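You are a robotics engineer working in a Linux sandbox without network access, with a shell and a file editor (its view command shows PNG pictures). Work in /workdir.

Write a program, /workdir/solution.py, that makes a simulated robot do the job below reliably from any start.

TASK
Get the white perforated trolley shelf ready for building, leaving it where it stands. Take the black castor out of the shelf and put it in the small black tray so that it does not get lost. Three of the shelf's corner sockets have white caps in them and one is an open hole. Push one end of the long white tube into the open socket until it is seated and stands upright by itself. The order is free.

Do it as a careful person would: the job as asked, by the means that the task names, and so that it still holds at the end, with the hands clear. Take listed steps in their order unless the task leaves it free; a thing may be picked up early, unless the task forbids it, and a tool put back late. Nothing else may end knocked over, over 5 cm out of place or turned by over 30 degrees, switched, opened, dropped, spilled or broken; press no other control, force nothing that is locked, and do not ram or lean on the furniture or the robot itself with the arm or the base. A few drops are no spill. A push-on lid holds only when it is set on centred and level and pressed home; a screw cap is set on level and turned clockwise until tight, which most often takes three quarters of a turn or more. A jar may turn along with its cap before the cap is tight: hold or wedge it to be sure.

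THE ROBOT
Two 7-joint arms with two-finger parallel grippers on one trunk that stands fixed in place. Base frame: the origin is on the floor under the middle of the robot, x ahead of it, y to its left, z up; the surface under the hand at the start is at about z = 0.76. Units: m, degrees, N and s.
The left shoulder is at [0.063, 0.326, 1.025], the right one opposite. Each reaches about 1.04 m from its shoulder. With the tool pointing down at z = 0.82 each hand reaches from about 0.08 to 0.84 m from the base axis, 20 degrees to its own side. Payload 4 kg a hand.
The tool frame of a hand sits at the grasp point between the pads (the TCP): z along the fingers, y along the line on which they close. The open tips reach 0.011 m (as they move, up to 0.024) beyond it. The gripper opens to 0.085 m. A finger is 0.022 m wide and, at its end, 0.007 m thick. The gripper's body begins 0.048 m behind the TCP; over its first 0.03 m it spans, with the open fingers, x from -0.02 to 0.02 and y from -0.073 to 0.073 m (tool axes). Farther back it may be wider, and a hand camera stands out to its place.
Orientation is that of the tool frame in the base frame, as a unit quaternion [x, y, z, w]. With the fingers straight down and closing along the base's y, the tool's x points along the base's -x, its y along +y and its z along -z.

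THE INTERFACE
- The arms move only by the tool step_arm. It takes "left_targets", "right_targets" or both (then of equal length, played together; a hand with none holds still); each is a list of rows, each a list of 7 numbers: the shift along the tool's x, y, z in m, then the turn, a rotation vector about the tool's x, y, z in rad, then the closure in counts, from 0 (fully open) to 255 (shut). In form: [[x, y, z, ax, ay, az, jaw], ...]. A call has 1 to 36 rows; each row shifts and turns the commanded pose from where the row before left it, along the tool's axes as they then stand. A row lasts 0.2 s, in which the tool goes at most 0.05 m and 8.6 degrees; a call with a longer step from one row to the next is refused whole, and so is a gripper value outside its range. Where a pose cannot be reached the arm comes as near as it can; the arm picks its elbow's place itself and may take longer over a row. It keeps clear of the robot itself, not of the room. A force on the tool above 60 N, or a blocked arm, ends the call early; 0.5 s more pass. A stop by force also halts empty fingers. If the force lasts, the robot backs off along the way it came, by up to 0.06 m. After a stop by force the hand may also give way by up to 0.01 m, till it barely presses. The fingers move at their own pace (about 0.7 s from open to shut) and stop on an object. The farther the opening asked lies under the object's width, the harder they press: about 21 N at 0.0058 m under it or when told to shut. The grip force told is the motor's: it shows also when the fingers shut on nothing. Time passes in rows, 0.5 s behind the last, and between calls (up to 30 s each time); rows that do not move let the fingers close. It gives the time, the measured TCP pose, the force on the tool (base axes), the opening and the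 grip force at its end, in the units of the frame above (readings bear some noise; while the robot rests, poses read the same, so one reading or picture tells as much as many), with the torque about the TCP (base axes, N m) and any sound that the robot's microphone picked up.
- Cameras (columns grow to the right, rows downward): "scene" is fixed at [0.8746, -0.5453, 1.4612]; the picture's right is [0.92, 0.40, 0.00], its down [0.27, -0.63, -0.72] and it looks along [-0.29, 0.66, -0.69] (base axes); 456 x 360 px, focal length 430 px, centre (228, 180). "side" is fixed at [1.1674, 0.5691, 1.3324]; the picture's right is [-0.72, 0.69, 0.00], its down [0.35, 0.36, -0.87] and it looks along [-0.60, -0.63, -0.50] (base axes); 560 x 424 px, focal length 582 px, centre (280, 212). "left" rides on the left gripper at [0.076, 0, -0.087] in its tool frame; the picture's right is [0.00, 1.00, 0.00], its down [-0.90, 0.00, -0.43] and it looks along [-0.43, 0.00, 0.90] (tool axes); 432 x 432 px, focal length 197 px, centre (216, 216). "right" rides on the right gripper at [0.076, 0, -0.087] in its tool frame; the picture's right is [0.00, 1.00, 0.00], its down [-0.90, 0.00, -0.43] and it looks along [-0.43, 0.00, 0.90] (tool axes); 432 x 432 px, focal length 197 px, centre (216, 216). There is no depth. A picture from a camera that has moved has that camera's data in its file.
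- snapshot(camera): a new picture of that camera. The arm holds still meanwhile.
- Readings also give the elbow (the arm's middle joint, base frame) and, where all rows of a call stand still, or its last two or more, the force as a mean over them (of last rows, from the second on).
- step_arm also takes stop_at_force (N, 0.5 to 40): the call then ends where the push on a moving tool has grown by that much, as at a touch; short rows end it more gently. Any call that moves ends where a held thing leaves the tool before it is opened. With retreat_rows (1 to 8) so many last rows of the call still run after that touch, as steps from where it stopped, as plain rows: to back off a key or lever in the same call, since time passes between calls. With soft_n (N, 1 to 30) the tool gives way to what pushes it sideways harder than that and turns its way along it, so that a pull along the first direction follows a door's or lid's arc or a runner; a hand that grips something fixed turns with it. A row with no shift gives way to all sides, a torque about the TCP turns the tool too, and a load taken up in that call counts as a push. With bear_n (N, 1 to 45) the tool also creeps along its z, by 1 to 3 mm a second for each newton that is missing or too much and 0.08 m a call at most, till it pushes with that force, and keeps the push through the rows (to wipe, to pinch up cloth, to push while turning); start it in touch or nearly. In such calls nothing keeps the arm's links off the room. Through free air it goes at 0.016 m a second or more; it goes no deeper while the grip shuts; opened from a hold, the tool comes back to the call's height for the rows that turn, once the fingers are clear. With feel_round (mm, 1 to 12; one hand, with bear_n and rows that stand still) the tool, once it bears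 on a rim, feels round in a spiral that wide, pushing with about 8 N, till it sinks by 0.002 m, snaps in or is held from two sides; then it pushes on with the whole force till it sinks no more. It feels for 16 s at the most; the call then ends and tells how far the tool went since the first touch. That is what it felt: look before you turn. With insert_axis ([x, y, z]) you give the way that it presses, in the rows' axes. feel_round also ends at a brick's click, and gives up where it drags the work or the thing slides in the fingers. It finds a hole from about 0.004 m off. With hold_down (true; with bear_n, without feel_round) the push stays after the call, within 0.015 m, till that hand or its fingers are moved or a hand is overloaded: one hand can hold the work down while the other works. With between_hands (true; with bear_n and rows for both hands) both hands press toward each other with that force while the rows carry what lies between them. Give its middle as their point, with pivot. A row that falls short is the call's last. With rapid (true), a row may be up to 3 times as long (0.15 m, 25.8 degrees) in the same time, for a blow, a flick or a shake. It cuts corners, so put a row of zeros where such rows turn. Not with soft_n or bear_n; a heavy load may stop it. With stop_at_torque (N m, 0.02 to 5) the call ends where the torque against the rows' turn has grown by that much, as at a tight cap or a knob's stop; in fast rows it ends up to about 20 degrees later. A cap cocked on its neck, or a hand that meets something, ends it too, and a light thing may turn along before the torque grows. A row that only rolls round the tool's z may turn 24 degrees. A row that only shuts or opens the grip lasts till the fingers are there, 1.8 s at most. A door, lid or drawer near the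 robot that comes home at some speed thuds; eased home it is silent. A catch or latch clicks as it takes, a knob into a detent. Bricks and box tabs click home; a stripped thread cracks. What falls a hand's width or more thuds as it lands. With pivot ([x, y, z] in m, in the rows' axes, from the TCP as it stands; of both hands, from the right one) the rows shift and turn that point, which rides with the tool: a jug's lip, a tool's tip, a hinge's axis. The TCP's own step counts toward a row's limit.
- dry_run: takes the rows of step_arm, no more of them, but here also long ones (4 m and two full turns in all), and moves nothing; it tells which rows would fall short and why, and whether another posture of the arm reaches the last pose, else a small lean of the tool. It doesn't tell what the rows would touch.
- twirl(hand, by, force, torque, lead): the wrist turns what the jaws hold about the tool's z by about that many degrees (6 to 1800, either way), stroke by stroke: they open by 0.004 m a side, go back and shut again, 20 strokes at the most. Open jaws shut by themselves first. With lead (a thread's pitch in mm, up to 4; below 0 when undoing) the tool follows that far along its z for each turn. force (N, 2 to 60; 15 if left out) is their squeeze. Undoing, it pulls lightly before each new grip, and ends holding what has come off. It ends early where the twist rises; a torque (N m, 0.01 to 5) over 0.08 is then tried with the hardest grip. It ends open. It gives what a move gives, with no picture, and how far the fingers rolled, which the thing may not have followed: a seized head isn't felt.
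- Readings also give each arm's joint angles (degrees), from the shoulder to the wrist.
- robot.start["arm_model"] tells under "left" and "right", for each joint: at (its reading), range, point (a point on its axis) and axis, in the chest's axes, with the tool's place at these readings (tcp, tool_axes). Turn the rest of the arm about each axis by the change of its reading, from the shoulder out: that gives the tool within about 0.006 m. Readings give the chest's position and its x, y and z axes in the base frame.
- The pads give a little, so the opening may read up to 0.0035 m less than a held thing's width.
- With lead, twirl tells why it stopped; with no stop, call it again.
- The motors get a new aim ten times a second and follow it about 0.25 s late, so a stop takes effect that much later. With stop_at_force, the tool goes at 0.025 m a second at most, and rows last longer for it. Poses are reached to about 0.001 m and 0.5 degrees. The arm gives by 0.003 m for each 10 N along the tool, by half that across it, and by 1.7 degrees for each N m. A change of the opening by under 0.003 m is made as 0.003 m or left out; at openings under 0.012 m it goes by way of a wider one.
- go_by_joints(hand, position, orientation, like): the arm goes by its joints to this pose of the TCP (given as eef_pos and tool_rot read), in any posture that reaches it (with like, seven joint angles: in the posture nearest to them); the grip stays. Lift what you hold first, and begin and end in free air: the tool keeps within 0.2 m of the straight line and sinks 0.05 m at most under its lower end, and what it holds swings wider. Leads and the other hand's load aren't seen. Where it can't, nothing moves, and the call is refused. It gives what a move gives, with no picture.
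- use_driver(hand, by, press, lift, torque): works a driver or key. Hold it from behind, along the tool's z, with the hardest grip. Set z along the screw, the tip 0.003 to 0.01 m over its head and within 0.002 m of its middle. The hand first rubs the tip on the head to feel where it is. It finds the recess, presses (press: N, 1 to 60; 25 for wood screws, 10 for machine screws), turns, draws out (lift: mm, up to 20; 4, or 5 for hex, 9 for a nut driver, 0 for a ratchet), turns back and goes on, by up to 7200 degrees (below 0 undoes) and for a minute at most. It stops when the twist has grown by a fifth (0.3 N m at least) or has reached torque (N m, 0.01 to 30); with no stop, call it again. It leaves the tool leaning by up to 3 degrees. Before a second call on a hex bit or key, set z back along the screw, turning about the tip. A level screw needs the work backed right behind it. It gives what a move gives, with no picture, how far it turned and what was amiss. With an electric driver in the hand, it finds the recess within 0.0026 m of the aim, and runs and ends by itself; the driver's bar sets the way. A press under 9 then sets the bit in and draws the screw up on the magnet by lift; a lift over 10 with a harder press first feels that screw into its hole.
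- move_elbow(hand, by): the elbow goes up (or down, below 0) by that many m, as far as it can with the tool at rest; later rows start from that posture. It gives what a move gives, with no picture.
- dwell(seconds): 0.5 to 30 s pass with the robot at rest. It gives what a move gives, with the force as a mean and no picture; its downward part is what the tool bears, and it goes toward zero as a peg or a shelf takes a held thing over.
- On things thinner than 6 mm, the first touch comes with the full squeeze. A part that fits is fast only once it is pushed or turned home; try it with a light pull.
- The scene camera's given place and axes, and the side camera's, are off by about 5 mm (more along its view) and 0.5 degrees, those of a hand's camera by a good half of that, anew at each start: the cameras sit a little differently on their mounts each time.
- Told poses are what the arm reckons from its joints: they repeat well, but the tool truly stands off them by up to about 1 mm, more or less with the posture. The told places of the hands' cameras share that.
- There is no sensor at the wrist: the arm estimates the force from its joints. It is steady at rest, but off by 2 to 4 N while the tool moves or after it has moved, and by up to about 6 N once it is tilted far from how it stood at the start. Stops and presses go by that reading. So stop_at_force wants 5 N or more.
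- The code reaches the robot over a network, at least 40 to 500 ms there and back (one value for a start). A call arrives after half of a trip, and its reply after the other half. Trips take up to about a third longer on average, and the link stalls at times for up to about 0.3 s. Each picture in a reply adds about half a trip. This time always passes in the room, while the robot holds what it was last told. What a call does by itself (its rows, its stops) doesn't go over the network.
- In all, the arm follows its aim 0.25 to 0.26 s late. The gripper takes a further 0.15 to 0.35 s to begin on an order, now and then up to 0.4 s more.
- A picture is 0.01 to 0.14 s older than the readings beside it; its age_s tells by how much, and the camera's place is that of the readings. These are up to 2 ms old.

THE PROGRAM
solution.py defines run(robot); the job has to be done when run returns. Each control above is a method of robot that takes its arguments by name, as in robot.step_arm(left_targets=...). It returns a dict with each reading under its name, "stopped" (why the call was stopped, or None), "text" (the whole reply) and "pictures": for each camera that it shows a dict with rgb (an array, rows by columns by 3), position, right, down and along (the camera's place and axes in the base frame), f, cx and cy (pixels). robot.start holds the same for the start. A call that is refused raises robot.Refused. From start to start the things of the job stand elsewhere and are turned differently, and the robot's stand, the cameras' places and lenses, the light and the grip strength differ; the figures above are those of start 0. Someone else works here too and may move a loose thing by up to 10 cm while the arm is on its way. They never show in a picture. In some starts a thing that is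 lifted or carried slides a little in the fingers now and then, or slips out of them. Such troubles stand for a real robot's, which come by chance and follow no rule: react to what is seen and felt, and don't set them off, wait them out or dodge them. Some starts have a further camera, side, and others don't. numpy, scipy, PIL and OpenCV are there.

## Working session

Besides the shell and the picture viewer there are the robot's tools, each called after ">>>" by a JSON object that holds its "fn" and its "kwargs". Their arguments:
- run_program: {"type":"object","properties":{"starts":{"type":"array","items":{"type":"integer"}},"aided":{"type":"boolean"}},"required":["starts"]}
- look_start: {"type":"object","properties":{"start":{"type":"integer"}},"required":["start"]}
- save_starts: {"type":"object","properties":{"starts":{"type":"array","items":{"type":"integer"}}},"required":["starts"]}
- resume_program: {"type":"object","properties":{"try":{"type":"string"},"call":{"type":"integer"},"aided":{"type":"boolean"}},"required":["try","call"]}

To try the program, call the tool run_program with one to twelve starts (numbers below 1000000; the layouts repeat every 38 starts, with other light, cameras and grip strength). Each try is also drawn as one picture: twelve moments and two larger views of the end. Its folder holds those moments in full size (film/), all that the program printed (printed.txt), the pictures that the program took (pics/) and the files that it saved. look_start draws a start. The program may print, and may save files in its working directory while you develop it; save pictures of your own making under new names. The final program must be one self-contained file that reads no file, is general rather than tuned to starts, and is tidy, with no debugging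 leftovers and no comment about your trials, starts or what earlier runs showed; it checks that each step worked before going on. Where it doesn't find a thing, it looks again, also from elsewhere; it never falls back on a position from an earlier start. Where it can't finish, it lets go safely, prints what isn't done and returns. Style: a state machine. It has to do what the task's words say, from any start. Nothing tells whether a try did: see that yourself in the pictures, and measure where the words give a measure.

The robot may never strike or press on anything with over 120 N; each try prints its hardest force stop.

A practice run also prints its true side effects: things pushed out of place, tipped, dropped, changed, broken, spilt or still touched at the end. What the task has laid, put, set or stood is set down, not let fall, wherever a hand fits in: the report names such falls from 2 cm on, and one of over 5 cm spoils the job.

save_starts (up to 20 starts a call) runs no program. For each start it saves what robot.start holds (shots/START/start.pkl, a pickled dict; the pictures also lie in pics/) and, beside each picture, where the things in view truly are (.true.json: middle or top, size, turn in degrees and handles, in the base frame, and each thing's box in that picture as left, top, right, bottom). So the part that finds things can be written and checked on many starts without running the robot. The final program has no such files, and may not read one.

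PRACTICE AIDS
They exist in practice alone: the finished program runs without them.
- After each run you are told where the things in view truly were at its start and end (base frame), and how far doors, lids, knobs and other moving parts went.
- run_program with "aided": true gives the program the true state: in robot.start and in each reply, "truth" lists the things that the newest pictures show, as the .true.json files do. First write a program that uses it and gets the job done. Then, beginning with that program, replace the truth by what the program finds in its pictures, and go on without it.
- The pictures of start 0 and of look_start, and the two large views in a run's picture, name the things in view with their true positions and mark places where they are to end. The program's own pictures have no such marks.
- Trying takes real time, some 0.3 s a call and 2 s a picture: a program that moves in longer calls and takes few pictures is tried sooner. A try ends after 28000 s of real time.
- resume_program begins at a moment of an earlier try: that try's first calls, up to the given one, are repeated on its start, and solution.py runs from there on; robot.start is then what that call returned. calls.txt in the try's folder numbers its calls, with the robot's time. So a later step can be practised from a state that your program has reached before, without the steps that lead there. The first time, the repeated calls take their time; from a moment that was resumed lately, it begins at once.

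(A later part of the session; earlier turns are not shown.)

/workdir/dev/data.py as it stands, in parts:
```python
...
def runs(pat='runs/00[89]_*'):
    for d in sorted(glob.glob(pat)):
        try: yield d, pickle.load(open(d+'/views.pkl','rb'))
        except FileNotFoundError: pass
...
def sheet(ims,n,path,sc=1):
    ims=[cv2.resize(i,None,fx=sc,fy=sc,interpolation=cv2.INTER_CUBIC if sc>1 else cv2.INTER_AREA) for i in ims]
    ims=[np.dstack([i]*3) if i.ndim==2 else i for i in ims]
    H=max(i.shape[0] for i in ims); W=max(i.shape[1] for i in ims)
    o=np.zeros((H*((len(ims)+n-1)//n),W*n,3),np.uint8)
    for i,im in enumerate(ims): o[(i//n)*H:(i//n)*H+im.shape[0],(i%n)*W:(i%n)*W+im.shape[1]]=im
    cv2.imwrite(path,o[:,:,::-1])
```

```bash
cd /workdir; ls; ls dev; ls runs; cat dev/vision.py
```

```text
dev
pics
runs
shots
solution.py
start0
base.py
collect.py
data.py
g.png
grid.py
kin.py
m1.png
m2.png
m3.png
mont.py
summ.py
t1.py
t2.py
vision.py
003_start0
004_start0
005_start0
006_start0
007_start24
008_start24
008_start36
009_start39
009_start43
009_start45
009_start46
009_start51
009_start53
009_start54
009_start56
009_start58
009_start69
import enum
import itertools
from dataclasses import dataclass

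import cv2
import numpy as np
from scipy import ndimage
from scipy.spatial.transform import Rotation

# ----------------------------------------------------------------------------
# Sizes of the things (m). Heights that matter are felt for again before use.
# ----------------------------------------------------------------------------
TABLE_Z = 0.76
RIM_Z = TABLE_Z + 0.034                  # top of the shelf's walls and sockets
SHELF_HALF = np.array([0.148, 0.0875])   # middle of the rim, along and across
SOCKET_HALF = np.array([0.140, 0.079])
SOCKET_RADIUS = 0.007
SOCKET_DEPTH = 0.016
TUBE_RADIUS = 0.006
TUBE_LENGTH = 0.245
TRAY_HALF = 0.046
TRAY_MID_Z = TABLE_Z + 0.012
WHEEL_Z = TABLE_Z + 0.019                # the castor's axle when it lies
STEM_Z = TABLE_Z + 0.011
WORK_CENTRE = np.array([0.72, 0.0, 0.0])  # the part of the table that is searched
WORK_HALF = 0.52

UP = np.array([0.0, 0.0, 1.0])


def unit(v):
    return v / np.linalg.norm(v)


def heading(degrees):
    a = np.radians(degrees)
    return np.array([np.cos(a), np.sin(a), 0.0])


def azimuth(v):
    return float(np.degrees(np.arctan2(v[1], v[0])))


def wrap(degrees):
    return (degrees + 180.0) % 360.0 - 180.0


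def at_height(point, z):
    return np.array([point[0], point[1], z])


def apart(a, b):
    """Distance between two points as seen from above."""
    return float(np.hypot(a[0] - b[0], a[1] - b[1]))


def span(half, step):
    n = int(round(half / step))
    return np.arange(-n, n + 1) * step


# ----------------------------------------------------------------------------
# Seeing
# ----------------------------------------------------------------------------
class View:
    """One picture as log brightness; what the robot's hands cover is NaN."""

    FINGER_ROW = 14    # rows under a hand camera's centre where the fingers begin

    def __init__(self, picture, on_hand=False, hidden=()):
        self.origin = np.asarray(picture["position"], float)
        self.axes = np.array([picture["right"], picture["down"], picture["along"]], float)
        self.f = picture["f"]
        self.centre = np.array([picture["cx"], picture["cy"]]) - 0.5
        grey = np.asarray(picture["rgb"], np.float32).mean(axis=2)
        self.tone = np.log(grey + 8.0)
        covered = np.zeros(grey.shape, np.uint8)
        if on_hand:
            covered[int(picture["cy"]) + self.FINGER_ROW:] = 1
        for point, radius in hidden:
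            pixel, depth = self.project(point)
            if depth > radius:
                cv2.circle(covered, tuple(int(c) for c in pixel), int(self.f * radius / depth), 1, -1)
        self.tone[covered > 0] = np.nan

    def project(self, points):
        local = (np.asarray(points) - self.origin) @ self.axes.T
        depth = np.maximum(local[..., 2:], 1e-3)
        return self.centre + self.f * local[..., :2] / depth, local[..., 2]

    def sample(self, points):
        pixels, _ = self.project(points)
        values = ndimage.map_coordinates(self.tone, [pixels[..., 1].ravel(), pixels[..., 0].ravel()],
                                         order=1, cval=np.nan)
        return values.reshape(pixels.shape[:-1])

    def slide_to(self, point, z):
        """The point at height z that lies on the same line of sight."""
        ray = point - self.origin
        return self.origin + ray * (z - self.origin[2]) / ray[2]


class Plan:
    """A view redrawn on a level square: rows run along x, columns along y."""

    def __init__(self, view, centre, z, half, step):
        self.step = step
        self.centre = at_height(centre, z)
        ticks = span(half, step)
        self.points = self.centre + np.stack(np.meshgrid(ticks, ticks, [0.0], indexing="ij"), -1)[:, :, 0]
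        self.tone = view.sample(self.points)
        self.seen = np.isfinite(self.tone)

    def turned(self, image, yaw):
        """The image with its rows running along the heading yaw."""
        middle = (image.shape[0] - 1) / 2
        warp = cv2.getRotationMatrix2D((middle, middle), -yaw, 1.0)
        return cv2.warpAffine(image, warp, image.shape, borderValue=np.nan)

    def place(self, index, yaw=0.0):
        along, across = (np.array(index) - (self.tone.shape[0] - 1) / 2) * self.step
        return self.centre + along * heading(yaw) + across * heading(yaw + 90)

    def darkness(self):
        """From 0 on the light table or shelf to 1 on a black thing."""
        light = np.percentile(self.tone[self.seen], 70) if self.seen.any() else 0.0
        return np.clip((light - self.tone - 0.6) / 0.5, 0.0, 1.0)


def shifted(image, by, axis):
    """image[i + by] along an axis."""
    return np.roll(image, -int(round(by)), axis)


def box_mean(image, rows, columns):
    size = (int(round(columns)) | 1, int(round(rows)) | 1)
    return cv2.blur(np.nan_to_num(image).astype(np.float32), size, borderType=cv2.BORDER_CONSTANT)


def peak(score):
    return np.unravel_index(np.argmax(score), score.shape)


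def smooth_along(image, pixels, axis):
    """Running mean along one axis; NaN wherever it takes in something unseen."""
    size = (pixels, 1) if axis == 0 else (1, pixels)
    mean = box_mean(image, *size)
    mean[box_mean(~np.isfinite(image), *size) > 1e-3] = np.nan
    return mean


@dataclass
class Shelf:
    centre: np.ndarray
    yaw: float
    score: float

    def corners(self):
        return [self.centre + a * SOCKET_HALF[0] * heading(self.yaw) + b * SOCKET_HALF[1] * heading(self.yaw + 90)
                for a in (-1, 1) for b in (-1, 1)]

    def outside(self, points):
        """How far points lie outside the rim; below 0 inside it."""
        axes = np.array([heading(self.yaw), heading(self.yaw + 90)])
        return (np.abs((points - self.centre) @ axes.T) - SHELF_HALF).max(axis=-1)


def find_shelf(view):
    """The shelf: a light rectangular rim of known size round a perforated floor."""
    plan = Plan(view, WORK_CENTRE, RIM_Z, WORK_HALF, 0.002)
    long, short = SHELF_HALF / plan.step
    speckle = np.abs(cv2.GaussianBlur(plan.tone, (0, 0), 0.8) - cv2.GaussianBlur(plan.tone, (0, 0), 2.0))
    speckle = np.tanh(speckle / (4 * np.nanmedian(speckle) + 0.004)) ** 2

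    def fit(yaw):
        image = plan.turned(plan.tone, yaw)
        sides = []
        for axis, offset, size in ((1, short, (1.8 * long, 1)), (0, long, (1, 1.8 * short))):
            streaks = smooth_along(image, 15, 1 - axis)
            line = 2 * streaks - shifted(streaks, 2, axis) - shifted(streaks, -2, axis)
            line = ndimage.maximum_filter1d(box_mean(np.tanh(line / 0.2), *size), 2, axis)
            sides += [shifted(line, offset, axis), shifted(line, -offset, axis)]
        floor = box_mean(plan.turned(speckle, yaw), 0.4 * long, short)
        floor = np.minimum(shifted(floor, 0.6 * long, 0), shifted(floor, -0.6 * long, 0))
        score = (sum(sides) / 4 + np.minimum.reduce(sides)) / 2 * np.minimum(floor / 0.15, 1.0)
        index = peak(score)
        return Shelf(plan.place(index, yaw), yaw, float(score[index]))

    rough = max(map(fit, np.arange(0.0, 180.0, 2.0)), key=lambda s: s.score)
    return max(map(fit, rough.yaw + span(1.5, 0.5)), key=lambda s: s.score)


def find_hole(view, guess, reach):
    """Middle of a socket's mouth within reach of guess, and how clearly it shows."""
    step = 0.00025
    plan = Plan(view, guess, RIM_Z, reach + 0.010, step)
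    slopes = np.gradient(cv2.GaussianBlur(plan.tone, (0, 0), 1.5))
    angles = np.arange(0, 360, 10)
    score = np.zeros(plan.tone.shape)
    for outward in map(heading, angles):
        rise = np.nan_to_num(np.tanh((slopes[0] * outward[0] + slopes[1] * outward[1]) / 0.05))
        offset = outward * (SOCKET_RADIUS - 0.0003) / step
        score += shifted(shifted(rise, offset[0], 0), offset[1], 1) / len(angles)
    score[np.linalg.norm(plan.points - plan.centre, axis=-1) > reach] = -1.0
    index = peak(cv2.GaussianBlur(score, (0, 0), 1.0))
    return plan.place(index), float(score[index])


def hole_darkness(view, point):
    """How much darker the darkest spot near a corner is than the ring round it."""
    plan = Plan(view, point, RIM_Z, 0.02, 0.001)
    if not plan.seen.all():
        return None
    inner, outer = box_mean(plan.tone, 9, 9), box_mean(plan.tone, 21, 21)
    contrast = (outer - inner) * 441 / (441 - 81)
    return float(contrast[14:27, 14:27].max())


def black_blobs(plan, bridge):
    """The black patches that lie wholly in sight, each as a mask with its points."""
    black = (np.nan_to_num(plan.darkness()) > 0.5).astype(np.uint8)
    labels, _ = ndimage.label(cv2.morphologyEx(black, cv2.MORPH_CLOSE, disc(bridge / plan.step)))
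    for number, box in enumerate(ndimage.find_objects(labels), 1):
        box = tuple(slice(max(s.start - 6, 0), s.stop + 6) for s in box)
        blob = ndimage.binary_fill_holes(labels[box] == number)
        if plan.seen[box][ndimage.binary_dilation(blob, iterations=2)].all():
            yield blob, plan.points[box]


def disc(pixels):
    return cv2.getStructuringElement(cv2.MORPH_ELLIPSE, (int(round(pixels)) | 1,) * 2)


@dataclass
class Tray:
    centre: np.ndarray
    yaw: float
    score: float = 0.0


def tray_match(view, tray):
    """How well the black that is in sight fills the tray's outline (0 to 1), or None."""
    plan = Plan(view, tray.centre, TRAY_MID_Z, 0.09, 0.002)
    half = TRAY_HALF - 0.002
    corners = [view.slide_to(tray.centre + half * (a * heading(tray.yaw) + b * heading(tray.yaw + 90)) + c * UP,
                             TRAY_MID_Z) for a in (-1, 1) for b in (-1, 1) for c in (-0.012, 0.012)]
    outline = np.zeros(plan.tone.shape, np.uint8)
    pixels = (np.array(corners) - plan.points[0, 0])[:, 1::-1] / plan.step
    cv2.fillConvexPoly(outline, cv2.convexHull(np.round(pixels).astype(np.int32)), 1)
    near = (cv2.dilate(outline, disc(0.024 / plan.step)) > 0) & plan.seen
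    outline = (outline > 0) & plan.seen
    if outline.sum() * plan.step ** 2 < 0.0008:
        return None
    black = (np.nan_to_num(plan.darkness()) > 0.5).astype(np.uint8)
    black = ndimage.binary_fill_holes(cv2.morphologyEx(black, cv2.MORPH_CLOSE, disc(5))) & near
    return float((black & outline).sum() / (black | outline).sum())


def find_tray(view):
    """The tray: a black blob with the outline of a flat square box."""
    plan = Plan(view, WORK_CENTRE, TRAY_MID_Z, WORK_HALF, 0.002)
    trays = []
    for blob, points in black_blobs(plan, 0.010):
        if 0.006 < blob.sum() * plan.step ** 2 < 0.018:
            for yaw in np.arange(0.0, 90.0, 7.5):
                tray = Tray(points[blob].mean(axis=0), yaw)
                tray.score = tray_match(view, tray) or 0.0
                trays.append(tray)
    return max(trays, key=lambda t: t.score, default=None)


@dataclass
class Castor:
    wheel: np.ndarray
    stem: float     # heading from the wheel to the stem


def find_castors(view):
    """Black blobs of the castor's size: a thick wheel with a thin stem."""
    plan = Plan(view, WORK_CENTRE, WHEEL_Z, WORK_HALF, 0.001)
    found = []
    for blob, points in black_blobs(plan, 0.004):
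        if not 650 < blob.sum() < 2000 or max(blob.shape) > 90:
            continue
        thick = cv2.morphologyEx(blob.astype(np.uint8), cv2.MORPH_OPEN, disc(19)) > 0
        thin, count = ndimage.label(blob & ~ndimage.binary_dilation(thick, iterations=2))
        if thick.sum() < 450 or count == 0:
            continue
        wheel = points[thick].mean(axis=0)
        stem = points[thin == 1 + np.argmax(np.bincount(thin.ravel())[1:])].mean(axis=0)
        found.append(Castor(wheel, azimuth(view.slide_to(stem, STEM_Z) - wheel)))
    return found


@dataclass
class Tube:
    centre: np.ndarray
    axis: np.ndarray
    score: float


def find_tube(view, shelf, around=WORK_CENTRE, half=WORK_HALF):
    """A lying tube: a light bar of known length with darker edges, alike on both sides."""
    plan = Plan(view, around, TABLE_Z + TUBE_RADIUS, half, 0.002)
    length = TUBE_LENGTH / plan.step
    walls = np.zeros(plan.tone.shape, bool)
    for z in (TABLE_Z, (TABLE_Z + RIM_Z) / 2, RIM_Z):
        scale = (z - view.origin[2]) / (plan.centre[2] - view.origin[2])
        walls |= np.abs(shelf.outside(view.origin + (plan.points - view.origin) * scale)) < 0.007
    walls = walls.astype(np.float32)

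    def fit(yaw):
        image = smooth_along(plan.turned(plan.tone, yaw), 7, 0)
        middle = smooth_along(image, 3, 1)
        left, right = (np.minimum(shifted(image, 3 * s, 1), shifted(image, 4 * s, 1)) for s in (-1, 1))
        bar = np.clip(np.tanh((middle - np.maximum(left, right)) / 0.08), -0.2, 1.0)
        beyond = box_mean(np.nan_to_num(np.maximum(bar, 0), nan=0.5), 15, 1)
        beyond = shifted(beyond, length / 2 + 14, 0) + shifted(beyond, -length / 2 - 14, 0)
        unlike = np.abs(box_mean(np.clip(shifted(middle, 12, 1) - shifted(middle, -12, 1), -0.4, 0.4), length, 1))
        bar *= 1 - plan.turned(walls, yaw)
        score = box_mean(bar, length, 1) - 0.3 * beyond - unlike
        index = peak(score)
        return Tube(plan.place(index, yaw), heading(yaw), float(score[index]))

    rough = max(map(fit, np.arange(0.0, 180.0, 1.5)), key=lambda t: t.score)
    return max(map(fit, azimuth(rough.axis) + span(1.0, 0.5)), key=lambda t: t.score)


class Strip:
    """A view redrawn on a band that lies along a line and faces the camera."""

    STEP_ALONG = 0.001
    STEP_ACROSS = 0.00025

    def __init__(self, view, point, axis, first, last, half):
        self.normal = unit(np.cross(axis, point - view.origin))
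        self.along = np.arange(first, last, self.STEP_ALONG)
        self.across = span(half, self.STEP_ACROSS)
        grey = np.exp(view.sample(point + self.along[:, None, None] * axis + self.across[:, None] * self.normal))
        self.grey = grey / np.median(grey[np.isfinite(grey)]) if np.isfinite(grey).any() else grey

    def edge_pairs(self):
        """How clearly two edges show a tube's width apart, round each place."""
        streaks = smooth_along(self.grey, 5, 0)
        slope = np.nan_to_num(np.abs(shifted(streaks, 2, 1) - shifted(streaks, -2, 1)))
        slope[:, :2] = slope[:, -2:] = 0.0
        edges = np.sqrt(np.minimum(slope, 0.25) / 0.25)
        radius = TUBE_RADIUS / self.STEP_ACROSS
        left, right = shifted(edges, radius, 1), shifted(edges, -radius, 1)
        return (left + right) / 4 + np.minimum(left, right) / 2


def trace_tube(view, point, axis, first, last, slack_first, slack_last):
    """Fit the tube's two edges along a line, each end of which may be off by its slack.

    Returns a point, the axis and the clearness; depth stays that of the given line.
    """
    for slacks, step in (((slack_first, slack_last), 0.0005), ((0.0015, 0.0015), 0.000125)):
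        strip = Strip(view, point, axis, first, last, max(slacks) + TUBE_RADIUS + 0.002)
        pairs = strip.edge_pairs()
        share = np.linspace(0, 1, len(strip.along))
        starts, ends = np.meshgrid(span(slacks[0], step), span(slacks[1], step), indexing="ij")
        columns = (starts[..., None] * (1 - share) + ends[..., None] * share - strip.across[0]) / strip.STEP_ACROSS
        rows = np.broadcast_to(np.arange(len(share)), columns.shape)
        score = ndimage.map_coordinates(pairs, [rows, columns], order=1).mean(axis=-1)
        index = peak(score)
        a = point + first * axis + starts[index] * strip.normal
        b = point + last * axis + ends[index] * strip.normal
        axis = unit(b - a)
        point = a - first * axis
    return point, axis, float(score[index])


def find_tube_end(view, point, axis, nearest, farthest):
    """How far along a traced line the tube ends, and how clearly."""
    strip = Strip(view, point, axis, nearest - 0.02, farthest + 0.02, 0.012)
    sides = strip.edge_pairs()[:, np.abs(strip.across) < 0.0006].max(axis=1)
    core = np.nan_to_num(strip.grey[:, np.abs(strip.across) < 0.0035].mean(axis=1), nan=1.0)
    cut = np.sqrt(np.minimum(np.abs(np.roll(core, 1) - np.roll(core, -1)), 0.25) / 0.25)
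    running = ndimage.uniform_filter1d(sides, 15)
    rough = ndimage.uniform_filter1d(cut, 15)
    score = np.roll(running, 10) - np.roll(running, -10) + 0.7 * (cut - np.roll(rough, 11))
    score[(strip.along < nearest) | (strip.along > farthest)] = -1.0
    index = int(np.argmax(score))
    sight = unit(point + strip.along[index] * axis - view.origin) @ axis
    bulge = 0.9 * TUBE_RADIUS * abs(sight) / np.sqrt(1 - sight ** 2)
    return strip.along[index] - bulge, float(score[index])
```

```bash
cd /workdir; cat dev/collect.py; cat dev/data.py; cat dev/t2.py; cat dev/grid.py
```

```text
import numpy as np, pickle, time
from scipy.spatial.transform import Rotation as Rot
np.set_printoptions(precision=4, suppress=True, linewidth=160)
UP=np.array([0,0,1.]); CAM=np.array([0.076,0,-0.087])
def heading(az): return np.array([np.cos(np.radians(az)),np.sin(np.radians(az)),0])
def azimuth(v): return np.degrees(np.arctan2(v[1],v[0]))
def hand_rot(az,pitch):
    h=heading(az); p=np.radians(pitch)
    z=h*np.cos(p)-UP*np.sin(p); x=h*np.sin(p)+UP*np.cos(p)
    return np.column_stack([x,np.cross(z,x),z])
def sweep(p0,a0,p1,a1,n=6):
    return [(p0+(p1-p0)*t,hand_rot(*(np.array(a0)+(np.array(a1)-a0)*t))) for t in np.linspace(0,1,n+1)[1:]]
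class Arm:
    def __init__(s,robot,side,log):
        s.r=robot; s.side=side; s.jaw=0; s.log=log; s.take(robot.start); s.sync()
        s.shoulder=np.array([0.063,0.326 if side=='left' else -0.326,1.025])
    def take(s,r):
        s.rep=r; s.pos=np.array(r[s.side+'_eef_pos']); s.rot=Rot.from_quat(r[s.side+'_tool_rot']).as_matrix()
        s.force=np.array(r[s.side+'_wrist_force']); s.width=r[s.side+'_grip_width']; s.log['last']=r
        if r['stopped']: print('   STOP',r['stopped'][:110])
    def sync(s): s.ap,s.aR=s.pos,s.rot
    def rows(s,path,step=9,turn=999):
        p0,R0=s.ap,s.aR; out=[]
        for p1,R1 in path:
            rv=Rot.from_matrix(R0.T@R1).as_rotvec()
            n=int(max(1,np.ceil(np.linalg.norm(p1-p0)/step),np.ceil(np.degrees(np.linalg.norm(rv))/turn)))
            for i in range(n):
                R=R0@Rot.from_rotvec(rv*i/n).as_matrix()
                out.append([*map(float,R.T@(p1-p0)/n),*map(float,rv/n),s.jaw])
            p0,R0=p1,R1
        return out
    def can(s,path):
        r=s.r.dry_run(**{s.side+'_targets':s.rows(path)})
        return 'fall short' not in r['text']
    def go(s,path,step=0.035,turn=7,**k):
        rows=s.rows(path,step,turn)
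        for i in range(0,len(rows),36):
            s.take(s.r.step_arm(**{s.side+'_targets':rows[i:i+36]},**k))
            if s.rep['stopped']: s.sync(); return False
        s.ap,s.aR=path[-1]
        e=np.linalg.norm(s.pos-s.ap)
        if e>0.002: print('   off',s.side,(s.pos-s.ap)*1000,s.force,s.rep[s.side+'_joint angles'])
        return True
    def jump(s,p,R):
        s.take(s.r.go_by_joints(hand=s.side,position=p.tolist(),orientation=Rot.from_matrix(R).as_quat().tolist(),like=[0,20,-20,100,10,40,-30])); s.sync()
    def grip(s,w):
        s.jaw=int(np.clip(round((0.0852-w)/0.000334),0,255)); s.go([(s.ap,s.aR)])
    def snap(s,tag,cam=None):
        r=s.r.snapshot(camera=cam or s.side)
        s.log['views'].append(dict(tag=tag,cam=cam or s.side,pic=r['pictures'][cam or s.side],truth=r.get('truth'),read={k:v for k,v in s.log['last'].items() if k.startswith(('left','right'))}))
        for t in r.get('truth') or []:
            n='socket' if 'socket' in t['name'] else t['name']
            s.log['T'][n]=t
def run(robot):
    log={'views':[],'T':{}}
    try: job(robot,log)
    finally: pickle.dump(log['views'],open('views.pkl','wb'))
def job(robot,log):
    T=log['T']; L=Arm(robot,'left',log); R=Arm(robot,'right',log)
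    def where(n):
        return np.array(T[n].get('centre',T[n].get('top')))
    def ready(a):
        s=np.sign(a.shoulder[1]); Q=hand_rot(-s*15,55); return np.array([0.52,s*0.2,1.14])-Q@CAM,Q
    for a in (L,R): a.jump(*ready(a))
    for a in (L,R): a.snap('over')
    L.snap('over','scene')
    def wheel():
        return where('first castor wheel') if 'first castor wheel' in T else where('castor')+[0,0.028,0.009]
    W=wheel(); tray=where('make-up tray')
    pad=np.array([-0.003,0,0.014]); plan=None
    for pitch in (55,45,35):
        for a,az in ((R,90),(L,-90)):
            az2=azimuth(tray-a.shoulder); Q=hand_rot(az,pitch); Q2=hand_rot(az2,pitch)
            g=W-Q@pad; g2=tray+[0,0,0.007]+heading(az2)*0.03-Q2@pad
            if plan is None and a.can([(g+UP*0.08,Q),(g,Q),(g+UP*0.07,Q),(g2+UP*0.07,Q2),(g2,Q2)]): plan=a,az,pitch
    a,az,pitch=plan; print('plan',a.side,az,pitch)
    Q=hand_rot(az,pitch); a.grip(0.06)
    for i in range(3):
        W=wheel(); g=W-Q@pad
        a.go([(g+UP*0.08-heading(az)*0.03,Q)]); a.snap('castor_pre')
        if np.linalg.norm(W-wheel())<0.003: break
        print('castor moved',W,wheel())
    a.go([(g+UP*0.02,Q),(g,Q)],step=0.02); a.snap('castor_at')
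    a.grip(0); print('castor grip',a.width,a.rep[a.side+'_finger_force'])
    a.go([(g+UP*0.07,Q)],step=0.02); a.snap('castor_up'); print(a.width,a.rot.T@(wheel()-a.pos))
    for i in range(3):
        tray=where('make-up tray'); az2=azimuth(tray-a.shoulder); Q2=hand_rot(az2,pitch); h=heading(az2)
        sg=1 if az==90 else -1
        g2=tray+[0,0,0.007]+h*0.01*sg-Q2@pad
        a.go([(g2+UP*0.07-h*0.08,Q2)],step=0.025); a.snap('tray_pre'); print(a.width,a.rot.T@(wheel()-a.pos))
        if np.linalg.norm(tray-where('make-up tray'))<0.003: break
        print('tray moved',tray,where('make-up tray'))
    a.go([(g2+UP*0.06-h*0.036*sg,Q2)],step=0.02); a.snap('tray_at')
    a.go([(g2+UP*0.028-h*0.036*sg,Q2)],step=0.01)
    a.go([(g2+UP*0.018-h*0.014*sg,Q2),(g2+UP*0.004,Q2)],step=0.003,stop_at_force=8); print('laid',a.force,(a.pos-g2)*1000)
    a.go([(g2-UP*0.006,Q2)],step=0.001,stop_at_force=5); print('touch',a.force,(a.pos-g2)*1000)
    a.grip(0.042)
    a.go([(a.ap+UP*0.04,Q2),(a.ap+UP*0.07-h*0.06,Q2)],step=0.02); a.snap('tray_after'); print('castor end',wheel()-where('make-up tray'),where('make-up tray')-tray)
    a.grip(0.0852); a.go([ready(a)])
    for a in (L,R): a.snap('over2')
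    # tube
    a=L; pitch=70; reach=0.09
    Q=hand_rot(0,pitch); pad=np.array([-0.002,0,0.0205])
    for i in range(3):
        tc=where('plastic tube'); gp=tc+heading(0)*(0.1225-reach); g=gp-Q@pad
        a.go([(g+UP*0.10-heading(0)*0.02,Q)]); a.snap('tube_pre')
        if np.linalg.norm(tc-where('plastic tube'))<0.003: break
        print('tube moved',tc,where('plastic tube'),T['plastic tube'])
    a.grip(0.032)
    a.go([(g+UP*0.03,Q),(g+UP*0.008,Q)],step=0.02); a.snap('tube_at')
    a.go([(g-UP*0.008,Q)],step=0.001,stop_at_force=6); print('touch',a.pos,a.force)
    a.go([(a.pos+UP*0.001,Q)]); a.grip(0); print('tube grip',a.width,a.rep[a.side+'_finger_force'],a.pos,a.force)
    a.snap('tube_held')
    pad=a.rot.T@(gp-a.pos); e=a.rot.T@heading(0); tip=pad+e*reach; print('pad',pad)
    a.go([(a.ap+UP*0.07,Q)],step=0.02); a.snap('tube_up')
    rim=where('socket')+UP*0.016
    for d in (-20,-35,-50):
        azh=azimuth(rim-a.shoulder)+d; Q2=hand_rot(azh+180,pitch+90)
        path=sweep(a.ap,(0,pitch),rim+UP*0.04-Q2@tip,(azh+180,pitch+90))
        if a.can(path+[(rim-UP*0.03-Q2@tip,Q2)]): break
    print('azh',azh)
    a.go(path,step=0.02,turn=6); print(a.width,a.rep['left_joint angles'],a.rep['left_elbow'])
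    for azo in (azh+90,azh+100,azh+110,azh+120,azh+130):
        Qo=hand_rot(azo,30); po=rim-heading(azo)*0.13+UP*0.14-Qo@CAM
        if R.can([(po+UP*0.1-heading(azo)*0.02,Qo),(po,Qo)]): break
    print('azo',azo)
    R.go([(po+UP*0.1-heading(azo)*0.02,Qo),(po,Qo)]); print(R.rep['right_joint angles'],R.rep['right_elbow'])
    L.snap('stage'); R.snap('stage'); print(T['plastic tube'],a.pos+a.rot@(tip-e*0.1225))
    rng=np.random.default_rng()
    a.go([(rim+UP*0.016+np.r_[rng.normal(0,0.003,2),0]-Q2@tip,Q2)],step=0.01); L.snap('hover'); R.snap('hover')
    a.go([(rim+UP*0.016-Q2@tip,Q2)],step=0.01); L.snap('hover'); R.snap('hover')
    d=where('socket')-where('plastic tube'); d[2]=0; print('offset',d)
    a.go([(a.ap+d-UP*0.01,Q2)],step=0.005)
    z0=(rim-Q2@tip)[2]
    a.go([(a.ap-UP*0.016,Q2)],step=0.001,stop_at_force=6); print('in',(a.pos[2]-z0)*1000,a.force)
    if not a.rep['stopped']:
        for i in range(7):
            a.go([(a.ap-UP*0.004,Q2)]+[(a.ap-UP*0.004,Q2)]*2,step=0.001)
            if a.force[2]>22: break
        a.go([(a.pos,Q2)],step=0.003); print(a.pos[2]-z0,a.force)
        L.snap('seated'); R.snap('seated')
        a.grip(0.05); a.go([(a.ap-heading(azh)*0.06+UP*0.02,Q2)],step=0.02)
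        L.snap('end'); R.snap('end')
import pickle, glob, numpy as np, cv2
np.set_printoptions(precision=4, suppress=True, linewidth=160)
def runs(pat='runs/00[89]_*'):
    for d in sorted(glob.glob(pat)):
        try: yield d, pickle.load(open(d+'/views.pkl','rb'))
        except FileNotFoundError: pass
def truth(v,name):
    for t in v['truth'] or []:
        if t['name']==name or (name=='socket' and name in t['name']): return t
def sheet(ims,n,path,sc=1):
    ims=[cv2.resize(i,None,fx=sc,fy=sc,interpolation=cv2.INTER_CUBIC if sc>1 else cv2.INTER_AREA) for i in ims]
    ims=[np.dstack([i]*3) if i.ndim==2 else i for i in ims]
    H=max(i.shape[0] for i in ims); W=max(i.shape[1] for i in ims)
    o=np.zeros((H*((len(ims)+n-1)//n),W*n,3),np.uint8)
    for i,im in enumerate(ims): o[(i//n)*H:(i//n)*H+im.shape[0],(i%n)*W:(i%n)*W+im.shape[1]]=im
    cv2.imwrite(path,o[:,:,::-1])
import sys,time; sys.path.insert(0,'dev')
from data import *; from vision import *
for d,V in runs():
    T={}
    for v in V[:3]:
        for n in ('socket','plastic tube','make-up tray','first castor wheel'):
            t=truth(v,n)
            if t: T[n]=np.array(t.get('centre',t.get('top')))
    for v in V[:3]:
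        w=View(v['pic'],v['cam']!='scene'); t0=time.time()
        s=find_shelf(w); t1=time.time()
        c=T['socket']+[0.079,-0.14,0]
        dk=[hole_darkness(w,p) for p in s.corners()]
        tr=find_tray(w); t2=time.time(); ca=find_castors(w); t3=time.time(); tu=find_tube(w,Shelf(c,90,1)); t4=time.time()
        mm=lambda a,b:np.round((a-b)[:2]*1000).astype(int)
        print(d[-2:],v['cam'][0],'shelf',mm(s.centre,c),s.yaw,'%.2f'%s.score,[x and round(x,1) for x in dk],'tray',tr and (mm(tr.centre,T['make-up tray']).tolist(),round(tr.score,2)),'cast',[(mm(k.wheel,T['first castor wheel']).tolist(),round(k.stem)) for k in ca],'tube',mm(tu.centre,T['plastic tube']),round(azimuth(tu.axis),1),'%.2f'%tu.score)
print(t1-t0,t2-t1,t3-t2,t4-t3)
import sys, cv2, numpy as np
out=sys.argv[1]; n=int(sys.argv[2]); sc=float(sys.argv[3]); fs=sys.argv[4:]
ims=[]
for f in fs:
    im=cv2.imread(f); im=cv2.resize(im,None,fx=sc,fy=sc,interpolation=cv2.INTER_CUBIC)
    cv2.putText(im,f.split('/')[-1][:-4],(5,15),0,0.5,(0,0,255),1); ims.append(im)
H=max(i.shape[0] for i in ims); W=max(i.shape[1] for i in ims)
o=np.zeros((H*((len(ims)+n-1)//n),W*n,3),np.uint8)
for i,im in enumerate(ims): o[(i//n)*H:(i//n)*H+im.shape[0],(i%n)*W:(i%n)*W+im.shape[1]]=im
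cv2.imwrite(out,o)
```

```bash
cd /workdir; cat > dev/s1.py <<'E'
import sys; sys.path.insert(0,'dev')
from data import *
tag=sys.argv[1]; n=int(sys.argv[2]); sc=float(sys.argv[3]); cams=sys.argv[4].split(','); lim=int(sys.argv[5]) if len(sys.argv)>5 else 99
ims=[]
for d,V in runs():
    for v in V:
        if v['tag']==tag and v['cam'] in cams:
            im=v['pic']['rgb'].copy(); cv2.putText(im,d[-2:]+v['cam'][0],(5,20),0,0.7,(255,0,0),2); ims.append(im)
sheet(ims[:lim],n,'dev/g.png',sc)
E
python dev/s1.py over 4 0.9 left,right 12
```

```text
(no output)
```

View /workdir/dev/g.png

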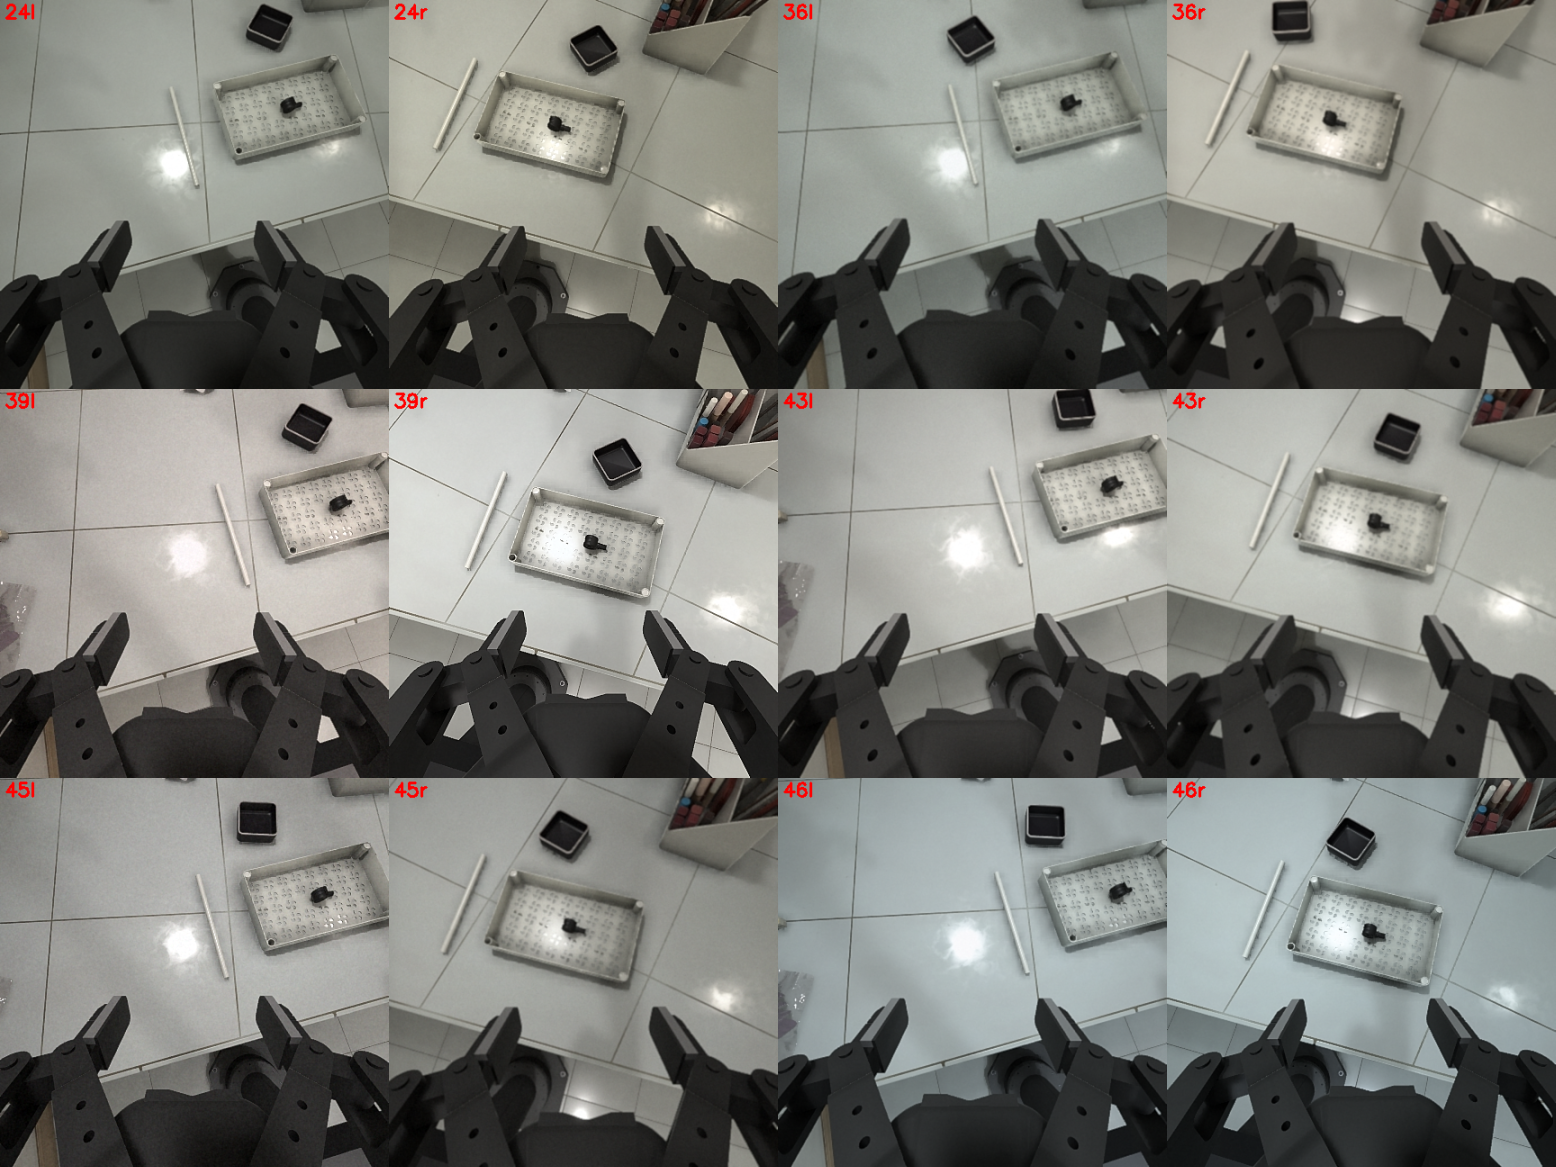

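```bash
cd /workdir; python dev/s1.py stage 4 0.9 left,right 12
```

```text
(no output)
```

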